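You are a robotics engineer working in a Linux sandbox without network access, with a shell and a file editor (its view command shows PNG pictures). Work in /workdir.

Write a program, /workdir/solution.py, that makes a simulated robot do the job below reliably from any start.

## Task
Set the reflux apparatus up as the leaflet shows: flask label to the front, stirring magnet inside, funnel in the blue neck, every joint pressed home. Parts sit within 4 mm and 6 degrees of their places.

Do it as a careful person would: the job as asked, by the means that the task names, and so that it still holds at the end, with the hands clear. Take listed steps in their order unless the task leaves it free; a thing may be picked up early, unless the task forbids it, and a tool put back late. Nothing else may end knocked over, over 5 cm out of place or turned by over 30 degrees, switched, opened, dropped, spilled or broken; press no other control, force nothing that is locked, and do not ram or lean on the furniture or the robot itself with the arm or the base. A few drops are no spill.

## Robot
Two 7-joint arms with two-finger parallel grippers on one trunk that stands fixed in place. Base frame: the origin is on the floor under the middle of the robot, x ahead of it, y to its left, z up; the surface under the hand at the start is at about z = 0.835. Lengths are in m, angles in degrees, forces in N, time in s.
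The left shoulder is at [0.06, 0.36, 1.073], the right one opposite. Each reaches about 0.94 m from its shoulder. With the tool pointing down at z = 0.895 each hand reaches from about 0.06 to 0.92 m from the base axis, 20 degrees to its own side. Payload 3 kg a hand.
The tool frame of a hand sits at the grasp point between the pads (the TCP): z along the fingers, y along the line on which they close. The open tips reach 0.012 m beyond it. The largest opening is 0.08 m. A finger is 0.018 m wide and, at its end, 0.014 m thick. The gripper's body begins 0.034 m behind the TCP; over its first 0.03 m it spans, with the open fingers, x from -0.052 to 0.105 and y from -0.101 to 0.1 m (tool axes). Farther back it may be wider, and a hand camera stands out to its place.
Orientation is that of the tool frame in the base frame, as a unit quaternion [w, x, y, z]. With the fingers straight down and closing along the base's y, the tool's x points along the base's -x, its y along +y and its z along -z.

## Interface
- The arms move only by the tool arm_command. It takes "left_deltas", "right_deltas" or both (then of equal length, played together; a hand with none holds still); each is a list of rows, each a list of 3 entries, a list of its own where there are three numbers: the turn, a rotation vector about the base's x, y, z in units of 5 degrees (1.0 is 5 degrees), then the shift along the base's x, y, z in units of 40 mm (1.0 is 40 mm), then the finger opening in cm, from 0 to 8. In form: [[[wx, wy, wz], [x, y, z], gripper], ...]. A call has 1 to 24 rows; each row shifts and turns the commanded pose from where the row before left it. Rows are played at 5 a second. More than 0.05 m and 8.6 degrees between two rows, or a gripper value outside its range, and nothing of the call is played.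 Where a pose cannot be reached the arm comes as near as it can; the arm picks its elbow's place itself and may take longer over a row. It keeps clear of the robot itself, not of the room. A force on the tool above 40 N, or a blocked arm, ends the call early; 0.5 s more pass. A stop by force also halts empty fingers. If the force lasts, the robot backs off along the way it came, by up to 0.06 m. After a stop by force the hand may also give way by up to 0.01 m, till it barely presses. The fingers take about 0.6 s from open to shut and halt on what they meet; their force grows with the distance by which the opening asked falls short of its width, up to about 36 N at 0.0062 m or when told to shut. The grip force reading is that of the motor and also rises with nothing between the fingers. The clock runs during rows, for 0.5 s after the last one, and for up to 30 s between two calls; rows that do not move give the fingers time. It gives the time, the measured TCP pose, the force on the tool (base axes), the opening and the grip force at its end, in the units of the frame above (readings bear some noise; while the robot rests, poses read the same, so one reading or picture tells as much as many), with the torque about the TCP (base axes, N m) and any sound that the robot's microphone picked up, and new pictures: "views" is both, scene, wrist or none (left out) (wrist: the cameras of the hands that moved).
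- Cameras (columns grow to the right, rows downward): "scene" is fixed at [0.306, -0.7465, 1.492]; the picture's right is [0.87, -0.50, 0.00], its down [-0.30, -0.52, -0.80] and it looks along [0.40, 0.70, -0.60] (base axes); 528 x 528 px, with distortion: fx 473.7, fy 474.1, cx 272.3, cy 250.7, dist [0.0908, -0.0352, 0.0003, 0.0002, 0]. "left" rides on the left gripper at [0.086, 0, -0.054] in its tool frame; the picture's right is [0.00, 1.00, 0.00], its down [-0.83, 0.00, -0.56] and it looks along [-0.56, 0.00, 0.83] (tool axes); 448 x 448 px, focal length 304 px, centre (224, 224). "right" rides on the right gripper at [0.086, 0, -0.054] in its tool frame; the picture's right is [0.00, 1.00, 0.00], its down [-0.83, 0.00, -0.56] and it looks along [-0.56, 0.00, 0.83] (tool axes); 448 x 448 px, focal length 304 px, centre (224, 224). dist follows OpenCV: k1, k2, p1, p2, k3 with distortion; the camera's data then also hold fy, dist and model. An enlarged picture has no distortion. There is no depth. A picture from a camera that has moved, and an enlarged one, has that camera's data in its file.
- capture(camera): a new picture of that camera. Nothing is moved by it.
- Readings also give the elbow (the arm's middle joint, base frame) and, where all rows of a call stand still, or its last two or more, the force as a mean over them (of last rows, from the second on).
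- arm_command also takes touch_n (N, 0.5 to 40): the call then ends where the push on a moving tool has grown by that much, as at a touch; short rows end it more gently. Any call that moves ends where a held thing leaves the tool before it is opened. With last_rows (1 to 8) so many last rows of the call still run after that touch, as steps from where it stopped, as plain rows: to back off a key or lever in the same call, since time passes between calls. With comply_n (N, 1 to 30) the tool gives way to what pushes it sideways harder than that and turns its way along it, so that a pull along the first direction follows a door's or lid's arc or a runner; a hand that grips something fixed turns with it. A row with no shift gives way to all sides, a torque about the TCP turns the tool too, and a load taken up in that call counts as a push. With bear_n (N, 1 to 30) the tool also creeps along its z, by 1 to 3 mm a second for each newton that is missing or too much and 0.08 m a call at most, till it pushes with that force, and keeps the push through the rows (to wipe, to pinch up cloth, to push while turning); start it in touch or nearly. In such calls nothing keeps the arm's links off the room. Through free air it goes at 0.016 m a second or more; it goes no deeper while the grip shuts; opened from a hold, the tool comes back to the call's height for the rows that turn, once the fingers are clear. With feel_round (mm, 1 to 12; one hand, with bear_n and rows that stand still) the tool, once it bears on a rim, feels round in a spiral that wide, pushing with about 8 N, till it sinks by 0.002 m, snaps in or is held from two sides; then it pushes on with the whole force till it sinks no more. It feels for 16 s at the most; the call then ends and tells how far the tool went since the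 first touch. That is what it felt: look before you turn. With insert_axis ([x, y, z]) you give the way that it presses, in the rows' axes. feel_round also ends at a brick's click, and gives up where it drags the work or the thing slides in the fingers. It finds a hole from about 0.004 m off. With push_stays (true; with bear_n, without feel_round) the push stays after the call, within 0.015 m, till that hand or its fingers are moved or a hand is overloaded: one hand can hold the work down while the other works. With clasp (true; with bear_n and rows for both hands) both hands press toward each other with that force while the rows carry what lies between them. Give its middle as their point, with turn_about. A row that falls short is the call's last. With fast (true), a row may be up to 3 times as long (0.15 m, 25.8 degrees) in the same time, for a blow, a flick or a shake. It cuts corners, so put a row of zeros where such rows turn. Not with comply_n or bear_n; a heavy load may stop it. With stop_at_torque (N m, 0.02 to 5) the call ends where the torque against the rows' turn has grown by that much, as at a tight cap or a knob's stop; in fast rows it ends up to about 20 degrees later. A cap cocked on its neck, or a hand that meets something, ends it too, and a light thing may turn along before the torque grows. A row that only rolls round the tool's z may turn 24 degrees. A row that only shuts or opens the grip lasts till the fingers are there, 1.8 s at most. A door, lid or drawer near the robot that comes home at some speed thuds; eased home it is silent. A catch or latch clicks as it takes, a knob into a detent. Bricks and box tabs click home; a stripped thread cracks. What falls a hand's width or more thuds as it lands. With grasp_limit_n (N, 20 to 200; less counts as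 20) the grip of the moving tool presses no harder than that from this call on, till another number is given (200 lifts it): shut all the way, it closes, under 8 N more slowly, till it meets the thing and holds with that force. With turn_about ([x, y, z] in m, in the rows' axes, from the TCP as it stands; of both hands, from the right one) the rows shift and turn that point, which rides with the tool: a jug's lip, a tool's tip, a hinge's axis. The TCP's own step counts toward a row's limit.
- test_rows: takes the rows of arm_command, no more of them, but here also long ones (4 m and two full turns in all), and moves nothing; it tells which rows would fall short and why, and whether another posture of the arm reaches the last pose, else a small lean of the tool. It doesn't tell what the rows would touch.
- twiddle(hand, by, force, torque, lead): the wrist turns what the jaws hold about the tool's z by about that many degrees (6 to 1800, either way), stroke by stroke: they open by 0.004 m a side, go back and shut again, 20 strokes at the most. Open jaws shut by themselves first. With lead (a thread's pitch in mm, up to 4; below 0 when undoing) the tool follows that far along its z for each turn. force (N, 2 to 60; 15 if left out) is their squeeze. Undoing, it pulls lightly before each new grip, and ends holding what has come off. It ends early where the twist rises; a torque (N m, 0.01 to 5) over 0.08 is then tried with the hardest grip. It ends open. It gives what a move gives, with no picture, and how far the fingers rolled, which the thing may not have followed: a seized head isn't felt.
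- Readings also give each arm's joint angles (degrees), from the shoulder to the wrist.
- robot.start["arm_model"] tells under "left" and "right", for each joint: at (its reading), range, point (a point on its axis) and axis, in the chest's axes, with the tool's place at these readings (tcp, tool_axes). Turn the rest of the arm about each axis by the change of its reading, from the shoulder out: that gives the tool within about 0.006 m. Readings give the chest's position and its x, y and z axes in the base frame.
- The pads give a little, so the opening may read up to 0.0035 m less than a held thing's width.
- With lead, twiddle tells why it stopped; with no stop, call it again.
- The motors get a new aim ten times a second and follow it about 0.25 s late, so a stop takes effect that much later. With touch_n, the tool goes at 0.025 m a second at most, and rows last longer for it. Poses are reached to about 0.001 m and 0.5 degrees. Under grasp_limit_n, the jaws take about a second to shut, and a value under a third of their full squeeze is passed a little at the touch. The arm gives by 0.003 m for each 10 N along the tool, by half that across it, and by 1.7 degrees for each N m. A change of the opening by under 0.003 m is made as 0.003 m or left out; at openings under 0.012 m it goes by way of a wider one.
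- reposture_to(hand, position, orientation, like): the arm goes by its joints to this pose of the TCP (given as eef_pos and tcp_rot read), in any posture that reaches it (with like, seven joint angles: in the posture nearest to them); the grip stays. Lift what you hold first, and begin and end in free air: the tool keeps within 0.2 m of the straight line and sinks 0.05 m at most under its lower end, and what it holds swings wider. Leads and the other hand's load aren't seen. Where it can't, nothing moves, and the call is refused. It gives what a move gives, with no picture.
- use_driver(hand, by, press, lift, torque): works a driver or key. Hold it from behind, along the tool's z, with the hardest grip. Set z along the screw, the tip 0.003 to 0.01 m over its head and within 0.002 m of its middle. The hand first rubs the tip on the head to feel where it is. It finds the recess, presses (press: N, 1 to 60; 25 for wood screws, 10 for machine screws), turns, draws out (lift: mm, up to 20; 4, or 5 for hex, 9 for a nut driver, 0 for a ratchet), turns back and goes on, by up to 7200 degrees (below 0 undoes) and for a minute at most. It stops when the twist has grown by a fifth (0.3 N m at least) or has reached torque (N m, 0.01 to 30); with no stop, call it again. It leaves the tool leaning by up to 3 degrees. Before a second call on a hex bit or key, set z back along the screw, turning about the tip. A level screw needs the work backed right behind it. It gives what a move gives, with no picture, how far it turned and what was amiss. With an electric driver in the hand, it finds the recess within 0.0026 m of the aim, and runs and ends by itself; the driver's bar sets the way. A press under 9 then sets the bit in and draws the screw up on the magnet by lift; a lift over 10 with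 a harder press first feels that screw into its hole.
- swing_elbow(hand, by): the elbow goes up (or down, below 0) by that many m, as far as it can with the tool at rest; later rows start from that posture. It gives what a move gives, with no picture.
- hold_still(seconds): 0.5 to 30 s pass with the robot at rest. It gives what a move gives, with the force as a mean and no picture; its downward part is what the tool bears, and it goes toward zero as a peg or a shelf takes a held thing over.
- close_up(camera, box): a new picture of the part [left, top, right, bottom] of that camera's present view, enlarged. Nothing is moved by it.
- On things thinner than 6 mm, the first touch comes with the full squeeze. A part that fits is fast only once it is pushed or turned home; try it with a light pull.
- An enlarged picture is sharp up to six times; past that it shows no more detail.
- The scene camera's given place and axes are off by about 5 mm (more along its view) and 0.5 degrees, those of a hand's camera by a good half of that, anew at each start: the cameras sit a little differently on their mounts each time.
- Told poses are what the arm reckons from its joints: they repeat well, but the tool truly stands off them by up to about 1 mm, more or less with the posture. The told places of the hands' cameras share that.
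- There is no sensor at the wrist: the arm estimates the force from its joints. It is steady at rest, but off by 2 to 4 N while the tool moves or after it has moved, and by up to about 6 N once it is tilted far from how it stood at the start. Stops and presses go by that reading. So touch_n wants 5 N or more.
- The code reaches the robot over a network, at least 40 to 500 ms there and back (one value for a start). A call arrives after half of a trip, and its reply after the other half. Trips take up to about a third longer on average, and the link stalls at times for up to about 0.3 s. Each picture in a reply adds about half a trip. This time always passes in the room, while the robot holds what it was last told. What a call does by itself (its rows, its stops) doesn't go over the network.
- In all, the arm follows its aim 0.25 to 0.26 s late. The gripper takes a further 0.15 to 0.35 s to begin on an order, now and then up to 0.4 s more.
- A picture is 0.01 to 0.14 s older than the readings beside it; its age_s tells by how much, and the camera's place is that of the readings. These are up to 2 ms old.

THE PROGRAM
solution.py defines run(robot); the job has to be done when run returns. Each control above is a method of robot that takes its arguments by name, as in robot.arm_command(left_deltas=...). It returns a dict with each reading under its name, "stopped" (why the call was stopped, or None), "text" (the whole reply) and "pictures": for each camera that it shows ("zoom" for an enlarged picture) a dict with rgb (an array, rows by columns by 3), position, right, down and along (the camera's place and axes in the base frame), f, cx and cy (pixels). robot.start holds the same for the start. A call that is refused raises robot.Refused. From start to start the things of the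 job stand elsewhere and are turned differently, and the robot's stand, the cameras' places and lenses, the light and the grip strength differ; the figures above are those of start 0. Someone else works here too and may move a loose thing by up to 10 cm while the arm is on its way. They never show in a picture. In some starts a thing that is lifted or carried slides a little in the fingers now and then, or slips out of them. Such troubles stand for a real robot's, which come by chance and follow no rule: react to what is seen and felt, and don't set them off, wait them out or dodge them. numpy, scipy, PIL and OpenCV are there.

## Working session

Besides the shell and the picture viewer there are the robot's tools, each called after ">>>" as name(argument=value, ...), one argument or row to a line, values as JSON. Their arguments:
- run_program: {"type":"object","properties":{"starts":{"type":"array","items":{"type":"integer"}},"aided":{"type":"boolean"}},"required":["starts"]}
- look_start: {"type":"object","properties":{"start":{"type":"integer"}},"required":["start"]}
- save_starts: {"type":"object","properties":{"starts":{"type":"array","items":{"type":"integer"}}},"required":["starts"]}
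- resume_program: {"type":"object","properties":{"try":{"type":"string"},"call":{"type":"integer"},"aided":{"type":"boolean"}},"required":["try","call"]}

Start 0 reads:
time: 0.0
left_eef_pos: [0.5093, 0.24, 1.0991]
left_tcp_rot: [0.0, -0.001, 1.0, 0.0]
left_ft_force: [0.0, 0.0, 0.0]
left_moment: [0.0, 0.0, 0.0]
left_grip_width: 0.0799
left_finger_force: 0.0
left_joint angles: [6.7, -15.5, 7.7, 131.3, 2.3, 64.2, 13.2]
left_elbow: [0.0529, 0.3501, 1.3989]
right_eef_pos: [0.5883, -0.1671, 1.1721]
right_tcp_rot: [0.0, 0.0, 1.0, 0.0]
right_ft_force: [0.0, 0.0, 0.0]
right_moment: [0.0, 0.0, 0.0]
right_grip_width: 0.0799
right_finger_force: 0.1
right_joint angles: [15.3, -0.1, 4.7, 103.7, 0.0, 76.4, 20.1]
right_elbow: [0.137, -0.332, 1.389]
chest position: [0.0, 0.0, 1.0728]
chest axes: [[1.0, 0.0, 0.0], [0.0, 1.0, 0.0], [0.0, 0.0, 1.0]]
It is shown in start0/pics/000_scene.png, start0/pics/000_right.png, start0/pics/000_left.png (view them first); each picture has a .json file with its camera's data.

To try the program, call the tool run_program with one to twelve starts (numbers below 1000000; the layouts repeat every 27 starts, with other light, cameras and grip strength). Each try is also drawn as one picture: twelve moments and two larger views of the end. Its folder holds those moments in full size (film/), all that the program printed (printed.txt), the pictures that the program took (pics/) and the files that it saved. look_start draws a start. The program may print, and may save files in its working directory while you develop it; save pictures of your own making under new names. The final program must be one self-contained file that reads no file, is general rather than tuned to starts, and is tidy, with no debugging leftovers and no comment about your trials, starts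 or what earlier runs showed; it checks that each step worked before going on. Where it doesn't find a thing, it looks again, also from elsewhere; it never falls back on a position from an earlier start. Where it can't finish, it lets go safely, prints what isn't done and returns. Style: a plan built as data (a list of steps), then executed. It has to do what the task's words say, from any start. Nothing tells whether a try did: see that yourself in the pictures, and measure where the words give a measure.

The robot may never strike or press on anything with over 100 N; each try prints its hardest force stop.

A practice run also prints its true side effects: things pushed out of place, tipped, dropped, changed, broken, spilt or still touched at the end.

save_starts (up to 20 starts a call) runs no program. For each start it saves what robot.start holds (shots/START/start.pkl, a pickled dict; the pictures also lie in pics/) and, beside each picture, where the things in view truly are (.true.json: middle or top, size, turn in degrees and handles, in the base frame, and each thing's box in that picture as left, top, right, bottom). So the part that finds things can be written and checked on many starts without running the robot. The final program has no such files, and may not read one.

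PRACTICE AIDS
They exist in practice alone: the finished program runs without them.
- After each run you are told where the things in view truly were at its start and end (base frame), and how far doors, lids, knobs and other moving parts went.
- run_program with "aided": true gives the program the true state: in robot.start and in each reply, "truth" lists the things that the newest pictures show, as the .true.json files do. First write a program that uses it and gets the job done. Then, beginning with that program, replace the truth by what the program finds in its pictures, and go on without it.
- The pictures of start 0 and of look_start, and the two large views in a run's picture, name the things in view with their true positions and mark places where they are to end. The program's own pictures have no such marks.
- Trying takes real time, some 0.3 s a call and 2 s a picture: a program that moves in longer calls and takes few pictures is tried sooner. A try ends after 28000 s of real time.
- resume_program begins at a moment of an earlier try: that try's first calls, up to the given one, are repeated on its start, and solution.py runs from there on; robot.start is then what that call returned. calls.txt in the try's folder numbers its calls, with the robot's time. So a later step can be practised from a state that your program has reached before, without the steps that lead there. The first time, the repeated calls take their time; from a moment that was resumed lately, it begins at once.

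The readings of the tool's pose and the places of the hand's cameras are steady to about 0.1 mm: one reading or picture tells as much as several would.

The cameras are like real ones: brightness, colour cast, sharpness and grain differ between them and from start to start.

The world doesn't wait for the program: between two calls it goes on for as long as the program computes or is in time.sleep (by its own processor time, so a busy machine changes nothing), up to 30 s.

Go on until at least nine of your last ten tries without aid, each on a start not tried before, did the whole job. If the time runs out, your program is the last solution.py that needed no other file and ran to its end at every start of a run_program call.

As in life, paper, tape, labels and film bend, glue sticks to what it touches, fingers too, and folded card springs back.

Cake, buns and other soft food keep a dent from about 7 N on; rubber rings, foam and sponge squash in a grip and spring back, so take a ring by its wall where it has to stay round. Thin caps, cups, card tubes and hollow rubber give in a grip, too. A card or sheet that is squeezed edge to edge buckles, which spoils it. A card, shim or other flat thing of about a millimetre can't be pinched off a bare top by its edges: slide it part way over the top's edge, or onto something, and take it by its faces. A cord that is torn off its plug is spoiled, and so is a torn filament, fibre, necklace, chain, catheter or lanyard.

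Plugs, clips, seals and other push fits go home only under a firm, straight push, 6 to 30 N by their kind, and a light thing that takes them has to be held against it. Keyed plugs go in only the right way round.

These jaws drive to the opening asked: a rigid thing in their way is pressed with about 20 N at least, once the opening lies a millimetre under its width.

```bash
cd /workdir; ls -laR . | head -50; cat start0/pics/*.json; nproc; free -g; python3 -c "import cv2, scipy, numpy; print(cv2.__version__, scipy.__version__, numpy.__version__)"
```

```text
.:
total 16
drwxr-xr-x  4 agent agent 4096 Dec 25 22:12 .
drwxr-xr-x 22 root  root  4096 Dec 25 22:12 ..
drwxr-xr-x  2 agent agent 4096 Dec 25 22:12 pics
drwxr-xr-x  3 agent agent 4096 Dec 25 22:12 start0

./pics:
total 8
drwxr-xr-x 2 agent agent 4096 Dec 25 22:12 .
drwxr-xr-x 4 agent agent 4096 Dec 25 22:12 ..

./start0:
total 12
drwxr-xr-x 3 agent agent 4096 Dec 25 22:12 .
drwxr-xr-x 4 agent agent 4096 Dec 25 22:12 ..
drwxr-xr-x 2 agent agent 4096 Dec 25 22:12 pics

./start0/pics:
total 1000
drwxr-xr-x 2 agent agent   4096 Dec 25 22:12 .
drwxr-xr-x 3 agent agent   4096 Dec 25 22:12 ..
-rw-r--r-- 1 agent agent    196 Jan  1  1970 000_left.json
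-rw-r--r-- 1 agent agent 258612 Jan  1  1970 000_left.png
-rw-r--r-- 1 agent agent    195 Jan  1  1970 000_right.json
-rw-r--r-- 1 agent agent 281775 Jan  1  1970 000_right.png
-rw-r--r-- 1 agent agent    274 Jan  1  1970 000_scene.json
-rw-r--r-- 1 agent agent 458566 Jan  1  1970 000_scene.png
{"position": [0.4233, 0.2405, 1.1529], "right": [-0.0031, 1.0, -0.0002], "down": [0.8269, 0.0026, 0.5623], "along": [0.5623, 0.0016, -0.8269], "f": 304.4, "cx": 224.0, "cy": 224.0, "age_s": 0.032}{"position": [0.5031, -0.1687, 1.2263], "right": [-0.001, 1.0, 0.0003], "down": [0.8267, 0.0007, 0.5627], "along": [0.5628, 0.0008, -0.8267], "f": 304.4, "cx": 224.0, "cy": 224.0, "age_s": 0.025}{"position": [0.306, -0.7465, 1.492], "right": [0.8685, -0.4957, 0.0], "down": [-0.2951, -0.517, -0.8035], "along": [0.3983, 0.6979, -0.5952], "f": 473.7, "cx": 272.3, "cy": 250.7, "fy": 474.1, "dist": [0.0908, -0.0352, 0.0003, 0.0002, 0], "model": "radial", "age_s": 0.087}2
               total        used        free      shared  buff/cache   available
Mem:               3           0           3           0           0           3
Swap:              0           0           0
4.12.0 1.16.1 2.3.5
```

View /workdir/start0/pics/000_scene.png

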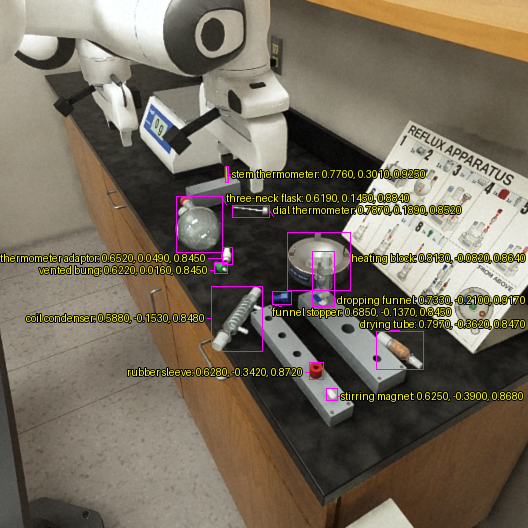

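View /workdir/start0/pics/000_right.png

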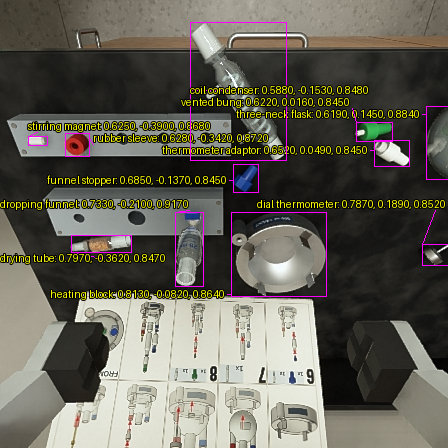

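View /workdir/start0/pics/000_left.png

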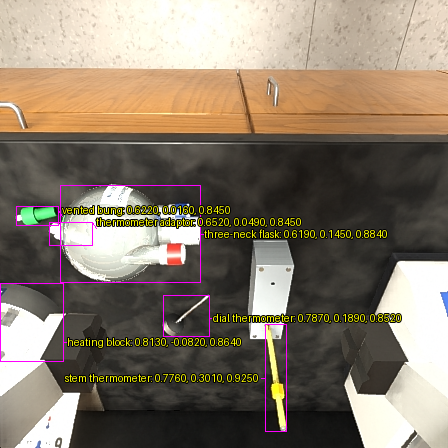

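>>> save_starts(
  starts=[0,1,2,3,4,5,6,7,8,9,10,11,12,13,14,15,16,17,18,19],
)

```text
shots/0: start.pkl, pics/000_scene.true.json, pics/000_right.true.json, pics/000_left.true.json
shots/1: start.pkl, pics/000_scene.true.json, pics/000_right.true.json, pics/000_left.true.json
shots/2: start.pkl, pics/000_scene.true.json, pics/000_right.true.json, pics/000_left.true.json
shots/3: start.pkl, pics/000_scene.true.json, pics/000_right.true.json, pics/000_left.true.json
shots/4: start.pkl, pics/000_scene.true.json, pics/000_right.true.json, pics/000_left.true.json
shots/5: start.pkl, pics/000_scene.true.json, pics/000_right.true.json, pics/000_left.true.json
shots/6: start.pkl, pics/000_scene.true.json, pics/000_right.true.json, pics/000_left.true.json
shots/7: start.pkl, pics/000_scene.true.json, pics/000_right.true.json, pics/000_left.true.json
shots/8: start.pkl, pics/000_scene.true.json, pics/000_right.true.json, pics/000_left.true.json
shots/9: start.pkl, pics/000_scene.true.json, pics/000_right.true.json, pics/000_left.true.json
shots/10: start.pkl, pics/000_scene.true.json, pics/000_right.true.json, pics/000_left.true.json
shots/11: start.pkl, pics/000_scene.true.json, pics/000_right.true.json, pics/000_left.true.json
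shots/12: start.pkl, pics/000_scene.true.json, pics/000_right.true.json, pics/000_left.true.json
shots/13: start.pkl, pics/000_scene.true.json, pics/000_right.true.json, pics/000_left.true.json
shots/14: start.pkl, pics/000_scene.true.json, pics/000_right.true.json, pics/000_left.true.json
shots/15: start.pkl, pics/000_scene.true.json, pics/000_right.true.json, pics/000_left.true.json
shots/16: start.pkl, pics/000_scene.true.json, pics/000_right.true.json, pics/000_left.true.json
shots/17: start.pkl, pics/000_scene.true.json, pics/000_right.true.json, pics/000_left.true.json
shots/18: start.pkl, pics/000_scene.true.json, pics/000_right.true.json, pics/000_left.true.json
shots/19: start.pkl, pics/000_scene.true.json, pics/000_right.true.json, pics/000_left.true.json
```

```bash
cd /workdir; cat > solution.py <<'E'
import numpy as np
from PIL import Image
def run(robot):
    print(robot.start.keys())
    print(robot.start['arm_model'])
    print(robot.start['text'])
    for i,b in enumerate([[335,115,528,308],[335,200,528,393],[380,115,470,205],[440,150,528,238],[360,170,450,260],[430,210,520,300],[340,220,430,310],[420,270,510,360]]):
        r=robot.close_up(camera='scene',box=b)
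        print(r['text'], {k:v for k,v in r['pictures']['zoom'].items() if k!='rgb'}, r['pictures']['zoom']['rgb'].shape)
E
```

```text
(no output)
```

>>> run_program(
  starts=[0],
  aided=true,
)

```text
start 0: the program ran to its end; ended at 1 s after 8 calls; force stops 0; side effects: none; picture: runs/002_start0/film.png
truly, at the start (base frame, m): heating block middle [0.813, -0.082, 0.864], turned -76.0 degrees; stirring magnet middle [0.625, -0.39, 0.868], turned -90.0 degrees; dial thermometer middle [0.787, 0.189, 0.852], turned 51.0 degrees; three-neck flask middle [0.619, 0.145, 0.884], turned 91.0 degrees; thermometer adaptor middle [0.652, 0.049, 0.845], turned 61.0 degrees; rubber sleeve middle [0.628, -0.342, 0.872], turned -89.0 degrees; stem thermometer middle [0.776, 0.301, 0.925], turned -90.0 degrees; dropping funnel middle [0.733, -0.21, 0.917], turned -90.0 degrees; funnel stopper middle [0.685, -0.137, 0.845], turned 171.0 degrees; coil condenser middle [0.588, -0.153, 0.848], turned -55.0 degrees; drying tube middle [0.797, -0.362, 0.847], turned -81.0 degrees; vented bung middle [0.622, 0.016, 0.845], turned 96.0 degrees
truly, at the end (base frame, m): heating block middle [0.813, -0.082, 0.864], turned -76.0 degrees; stirring magnet middle [0.625, -0.39, 0.868], turned -90.0 degrees; dial thermometer middle [0.787, 0.189, 0.852], turned 51.0 degrees; three-neck flask middle [0.619, 0.145, 0.884], turned 91.0 degrees; thermometer adaptor middle [0.652, 0.049, 0.845], turned 61.0 degrees; rubber sleeve middle [0.628, -0.342, 0.872], turned -89.0 degrees; stem thermometer middle [0.776, 0.301, 0.925], turned -90.0 degrees; dropping funnel middle [0.733, -0.21, 0.917], turned -90.0 degrees; funnel stopper middle [0.685, -0.137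, 0.845], turned 171.0 degrees; coil condenser middle [0.588, -0.153, 0.848], turned -55.0 degrees; drying tube middle [0.797, -0.362, 0.847], turned -81.0 degrees; vented bung middle [0.622, 0.016, 0.845], turned 96.0 degrees
32, 1.389]
chest position: [0.0, 0.0, 1.0728]
chest axes: [[1.0, 0.0, 0.0], [0.0, 1.0, 0.0], [0.0, 0.0, 1.0]]
2.76 times; it has an f, cx and cy of its own {'position': array([ 0.306 , -0.7465,  1.492 ]), 'right': array([ 0.8685, -0.4957,  0.    ]), 'down': array([-0.2951, -0.517 , -0.8035]), 'along': array([ 0.3983,  0.6979, -0.5952]), 'f': 1305.8, 'cx': -166.1, 'cy': 370.6, 'age_s': 0.091} (528, 528, 3)
2.76 times; it has an f, cx and cy of its own {'position': array([ 0.306 , -0.7465,  1.492 ]), 'right': array([ 0.8685, -0.4957,  0.    ]), 'down': array([-0.2951, -0.517 , -0.8035]), 'along': array([ 0.3983,  0.6979, -0.5952]), 'f': 1307.0, 'cx': -166.5, 'cy': 139.2, 'age_s': 0.067} (528, 528, 3)
5.92 times; it has an f, cx and cy of its own {'position': array([ 0.306 , -0.7465,  1.492 ]), 'right': array([ 0.8685, -0.4957,  0.    ]), 'down': array([-0.2951, -0.517 , -0.8035]), 'along': array([ 0.3983,  0.6979, -0.5952]), 'f': 2806.4, 'cx': -628.2, 'cy': 794.6, 'age_s': 0.1} (528, 528, 3)
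6.08 times; it has an f, cx and cy of its own {'position': array([ 0.306 , -0.7465,  1.492 ]), 'right': array([ 0.8685, -0.4957,  0.    ]), 'down': array([-0.2951, -0.517 , -0.8035]), 'along': array([ 0.3983,  0.6979, -0.5952]), 'f': 2881.5, 'cx': -999.5, 'cy': 603.7, 'age_s': 0.123} (528, 528, 3)
5.90 times; it has an f, cx and cy of its own {'position': array([ 0.306 , -0.7465,  1.492 ]), 'right': array([ 0.8685, -0.4957,  0.    ]), 'down': array([-0.2951, -0.517 , -0.8035]), 'along': array([ 0.3983,  0.6979, -0.5952]), 'f': 2795.9, 'cx': -511.7, 'cy': 473.5, 'age_s': 0.08} (528, 528, 3)
5.93 times; it has an f, cx and cy of its own {'position': array([ 0.306 , -0.7465,  1.492 ]), 'right': array([ 0.8685, -0.4957,  0.    ]), 'down': array([-0.2951, -0.517 , -0.8035]), 'along': array([ 0.3983,  0.6979, -0.5952]), 'f': 2808.9, 'cx': -917.7, 'cy': 238.8, 'age_s': 0.123} (528, 528, 3)
5.89 times; it has an f, cx and cy of its own {'position': array([ 0.306 , -0.7465,  1.492 ]), 'right': array([ 0.8685, -0.4957,  0.    ]), 'down': array([-0.2951, -0.517 , -0.8035]), 'along': array([ 0.3983,  0.6979, -0.5952]), 'f': 2788.2, 'cx': -394.2, 'cy': 180.3, 'age_s': 0.089} (528, 528, 3)
5.94 times; it has an f, cx and cy of its own {'position': array([ 0.306 , -0.7465,  1.492 ]), 'right': array([ 0.8685, -0.4957,  0.    ]), 'down': array([-0.2951, -0.517 , -0.8035]), 'along': array([ 0.3983,  0.6979, -0.5952]), 'f': 2811.6, 'cx': -860.4, 'cy': -112.0, 'age_s': 0.102} (528, 528, 3)
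```

```bash
cd /workdir; ls -R runs | head -60; cat runs/002_start0/printed.txt | head -40; cat shots/0/pics/000_scene.true.json; cat runs/002_start0/calls.txt
```

```text
runs:
002_start0

runs/002_start0:
calls.txt
film
film.png
pics
printed.txt
solution.py

runs/002_start0/film:
00_0s.png
01_0s.png
02_0s.png
03_0s.png
04_0s.png
05_0s.png
06_1s.png
07_1s.png
08_1s.png
09_1s.png
10_1s.png
11_1s.png

runs/002_start0/pics:
000_left.json
000_left.png
000_right.json
000_right.png
000_scene.json
000_scene.png
001_zoom.json
001_zoom.png
002_zoom.json
002_zoom.png
003_zoom.json
003_zoom.png
004_zoom.json
004_zoom.png
005_zoom.json
005_zoom.png
006_zoom.json
006_zoom.png
007_zoom.json
007_zoom.png
008_zoom.json
008_zoom.png
dict_keys(['stopped', 'text', 'time', 'left_eef_pos', 'left_tcp_rot', 'left_ft_force', 'left_moment', 'left_grip_width', 'left_finger_force', 'left_joint angles', 'left_elbow', 'right_eef_pos', 'right_tcp_rot', 'right_ft_force', 'right_moment', 'right_grip_width', 'right_finger_force', 'right_joint angles', 'right_elbow', 'chest position', 'chest axes', 'truth', 'pictures', 'arm_model'])
{'left': {'at': [6.7, -15.52, 7.67, 131.25, 2.29, 64.16, 13.17], 'range': [[-164.0, 164.0], [-99.0, 99.0], [-164.0, 164.0], [6.0, 174.0], [-164.0, 164.0], [-33.0, 179.0], [-209.0, 119.0]], 'point': [[0.06, 0.36, 0.0], [0.06, 0.36, 0.0], [-0.024, 0.3699, 0.3045], [0.053, 0.3497, 0.3264], [0.4238, 0.26, 0.2331], [0.4238, 0.26, 0.2331], [0.5095, 0.2401, 0.1261]], 'axis': [[0.0, 0.0, -1.0], [0.1167, 0.9932, 0.0], [0.2658, -0.0312, -0.9635], [0.2434, 0.9693, 0.0357], [-0.8765, 0.2041, 0.436], [0.2267, 0.974, -0.0002], [0.0002, 0.0002, 1.0]], 'slides': [False, False, False, False, False, False, False], 'tcp': [0.5095, 0.2401, 0.0261], 'tool_axes': [[-1.0, -0.0013, 0.0002], [-0.0013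, 1.0, -0.0002], [-0.0002, -0.0002, -1.0]]}, 'right': {'at': [15.34, -0.12, 4.71, 103.71, 0.01, 76.41, 20.08], 'range': [[-164.0, 164.0], [-99.0, 99.0], [-164.0, 164.0], [6.0, 174.0], [-164.0, 164.0], [-33.0, 179.0], [-209.0, 119.0]], 'point': [[0.06, -0.36, 0.0], [0.06, -0.36, 0.0], [0.0593, -0.3602, 0.316], [0.1368, -0.3319, 0.3162], [0.5057, -0.1973, 0.3062], [0.5057, -0.1973, 0.3062], [0.5883, -0.1671, 0.1992]], 'axis': [[0.0, 0.0, 1.0], [-0.2646, 0.9644, 0.0], [-0.0021, -0.0006, 1.0], [-0.3429, 0.9394, -0.0002], [0.9131, 0.3333, -0.2348], [-0.3428, 0.9394, 0.0001], [0.0, 0.0001, -1.0]], 'slides': [False, False, False, False, False, False, False], 'tcp': [0.5884, -0.1671, 0.0992], 'tool_axes': [[-1.0, 0.0006, 0.0], [0.0006, 1.0, 0.0001], [0.0, 0.0001, -1.0]]}}
time: 0.0
left_eef_pos: [0.5093, 0.24, 1.0991]
left_tcp_rot: [0.0, -0.001, 1.0, 0.0]
left_ft_force: [0.0, 0.0, 0.0]
left_moment: [0.0, 0.0, 0.0]
left_grip_width: 0.0799
left_finger_force: 0.0
left_joint angles: [6.7, -15.5, 7.7, 131.3, 2.3, 64.2, 13.2]
left_elbow: [0.0529, 0.3501, 1.3989]
right_eef_pos: [0.5883, -0.1671, 1.1721]
right_tcp_rot: [0.0, 0.0, 1.0, 0.0]
right_ft_force: [0.0, 0.0, 0.0]
right_moment: [0.0, 0.0, 0.0]
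right_grip_width: 0.0799
right_finger_force: 0.1
right_joint angles: [15.3, -0.1, 4.7, 103.7, 0.0, 76.4, 20.1]
right_elbow: [0.137, -0.332, 1.389]
chest position: [0.0, 0.0, 1.0728]
chest axes: [[1.0, 0.0, 0.0], [0.0, 1.0, 0.0], [0.0, 0.0, 1.0]]
2.76 times; it has an f, cx and cy of its own {'position': array([ 0.306 , -0.7465,  1.492 ]), 'right': array([ 0.8685, -0.4957,  0.    ]), 'down': array([-0.2951, -0.517 , -0.8035]), 'along': array([ 0.3983,  0.6979, -0.5952]), 'f': 1305.8, 'cx': -166.1, 'cy': 370.6, 'age_s': 0.091} (528, 528, 3)
2.76 times; it has an f, cx and cy of its own {'position': array([ 0.306 , -0.7465,  1.492 ]), 'right': array([ 0.8685, -0.4957,  0.    ]), 'down': array([-0.2951, -0.517 , -0.8035]), 'along': array([ 0.3983,  0.6979, -0.5952]), 'f': 1307.0, 'cx': -166.5, 'cy': 139.2, 'age_s': 0.067} (528, 528, 3)
5.92 times; it has an f, cx and cy of its own {'position': array([ 0.306 , -0.7465,  1.492 ]), 'right': array([ 0.8685, -0.4957,  0.    ]), 'down': array([-0.2951, -0.517 , -0.8035]), 'along': array([ 0.3983,  0.6979, -0.5952]), 'f': 2806.4, 'cx': -628.2, 'cy': 794.6, 'age_s': 0.1} (528, 528, 3)
6.08 times; it has an f, cx and cy of its own {'position': array([ 0.306 , -0.7465,  1.492 ]), 'right': array([ 0.8685, -0.4957,  0.    ]), 'down': array([-0.2951, -0.517 , -0.8035]), 'along': array([ 0.3983,  0.6979, -0.5952]), 'f': 2881.5, 'cx': -999.5, 'cy': 603.7, 'age_s': 0.123} (528, 528, 3)
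5.90 times; it has an f, cx and cy of its own {'position': array([ 0.306 , -0.7465,  1.492 ]), 'right': array([ 0.8685, -0.4957,  0.    ]), 'down': array([-0.2951, -0.517 , -0.8035]), 'along': array([ 0.3983,  0.6979, -0.5952]), 'f': 2795.9, 'cx': -511.7, 'cy': 473.5, 'age_s': 0.08} (528, 528, 3)
5.93 times; it has an f, cx and cy of its own {'position': array([ 0.306 , -0.7465,  1.492 ]), 'right': array([ 0.8685, -0.4957,  0.    ]), 'down': array([-0.2951, -0.517 , -0.8035]), 'along': array([ 0.3983,  0.6979, -0.5952]), 'f': 2808.9, 'cx': -917.7, 'cy': 238.8, 'age_s': 0.123} (528, 528, 3)
5.89 times; it has an f, cx and cy of its own {'position': array([ 0.306 , -0.7465,  1.492 ]), 'right': array([ 0.8685, -0.4957,  0.    ]), 'down': array([-0.2951, -0.517 , -0.8035]), 'along': array([ 0.3983,  0.6979, -0.5952]), 'f': 2788.2, 'cx': -394.2, 'cy': 180.3, 'age_s': 0.089} (528, 528, 3)
5.94 times; it has an f, cx and cy of its own {'position': array([ 0.306 , -0.7465,  1.492 ]), 'right': array([ 0.8685, -0.4957,  0.    ]), 'down': array([-0.2951, -0.517 , -0.8035]), 'along': array([ 0.3983,  0.6979, -0.5952]), 'f': 2811.6, 'cx': -860.4, 'cy': -112.0, 'age_s': 0.102} (528, 528, 3)
{"time_s": 0.0, "things": [{"name": "heating block", "centre": [0.813, -0.082, 0.864], "size": [0.131, 0.135, 0.058], "yaw": -76.0, "tilt": 0, "foot_top_z": [0.835, 0.893], "box": [287, 232, 350, 290]}, {"name": "stirring magnet", "centre": [0.625, -0.39, 0.868], "size": [0.019, 0.01, 0.01], "yaw": -90.0, "tilt": 0, "foot_top_z": [0.863, 0.873], "box": [326, 388, 337, 400]}, {"name": "dial thermometer", "centre": [0.787, 0.189, 0.852], "size": [0.032, 0.032, 0.094], "yaw": 51.0, "tilt": 92, "foot_top_z": [0.835, 0.87], "box": [232, 205, 269, 217]}, {"name": "three-neck flask", "centre": [0.619, 0.145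, 0.884], "size": [0.1, 0.1, 0.135], "yaw": 91.0, "tilt": 92, "foot_top_z": [0.832, 0.937], "box": [176, 196, 222, 252]}, {"name": "thermometer adaptor", "centre": [0.652, 0.049, 0.845], "size": [0.019, 0.019, 0.047], "yaw": 61.0, "tilt": 90, "foot_top_z": [0.835, 0.854], "box": [222, 247, 232, 264]}, {"name": "rubber sleeve", "centre": [0.628, -0.342, 0.872], "size": [0.019, 0.019, 0.018], "yaw": -89.0, "tilt": 0, "foot_top_z": [0.863, 0.881], "box": [309, 362, 323, 379]}, {"name": "stem thermometer", "centre": [0.776, 0.301, 0.925], "size": [0.012, 0.014, 0.173], "yaw": -90.0, "tilt": 1, "foot_top_z": [0.839, 1.012], "box": [225, 166, 228, 182]}, {"name": "dropping funnel", "centre": [0.733, -0.21, 0.917], "size": [0.03, 0.035, 0.139], "yaw": -90.0, "tilt": 0, "foot_top_z": [0.848, 0.987], "box": [312, 251, 334, 306]}, {"name": "funnel stopper", "centre": [0.685, -0.137, 0.845], "size": [0.024, 0.024, 0.035], "yaw": 171.0, "tilt": 73, "foot_top_z": [0.827, 0.864], "box": [272, 291, 291, 304]}, {"name": "coil condenser", "centre": [0.588, -0.153, 0.848], "size": [0.03, 0.048, 0.167], "yaw": -55.0, "tilt": 90, "foot_top_z": [0.83, 0.867], "box": [211, 286, 262, 351]}, {"name": "drying tube", "centre": [0.797, -0.362, 0.847], "size": [0.024, 0.024, 0.091], "yaw": -81.0, "tilt": 90, "foot_top_z": [0.835, 0.859], "box": [376, 331, 423, 369]}, {"name": "vented bung", "centre": [0.622, 0.016, 0.845], "size": [0.021, 0.021, 0.043], "yaw": 96.0, "tilt": 77, "foot_top_z": [0.83, 0.86], "box": [214, 262, 227, 273]}]}1 0.1 s close_up
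2 0.2 s close_up
3 0.3 s close_up
4 0.4 s close_up
5 0.5 s close_up
6 0.6 s close_up
7 0.7 s close_up
8 0.8 s close_up
```

View /workdir/runs/002_start0/pics/001_zoom.png

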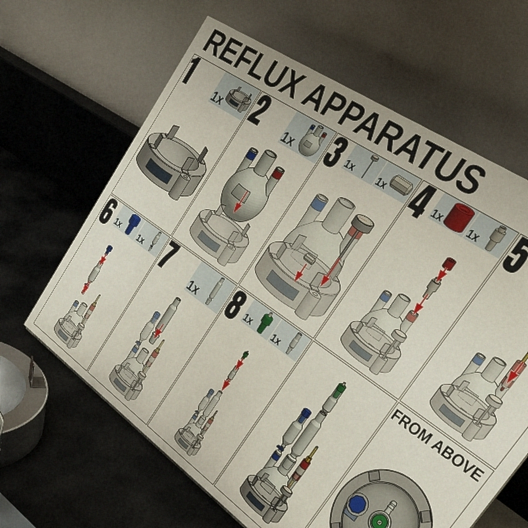

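```bash
cd /workdir; mkdir -p tools; cat > tools/mont.py <<'E'
import sys
from PIL import Image
def mont(files,out,cols=3,size=None):
    ims=[Image.open(f).convert('RGB') for f in files]
    if size: ims=[i.resize((size,int(size*i.height/i.width)),Image.LANCZOS) for i in ims]
    w=max(i.width for i in ims);h=max(i.height for i in ims)
    rows=(len(ims)+cols-1)//cols
    m=Image.new('RGB',(w*cols,h*rows))
    for k,i in enumerate(ims): m.paste(i,(k%cols*w,k//cols*h))
    m.save(out)
if __name__=='__main__':
    mont(sys.argv[4:],sys.argv[1],int(sys.argv[2]),int(sys.argv[3]))
E
python3 tools/mont.py /tmp/m.png 3 0 shots/{1,2,3,4,5,6}/pics/000_scene.png
```

```text
(no output)
```

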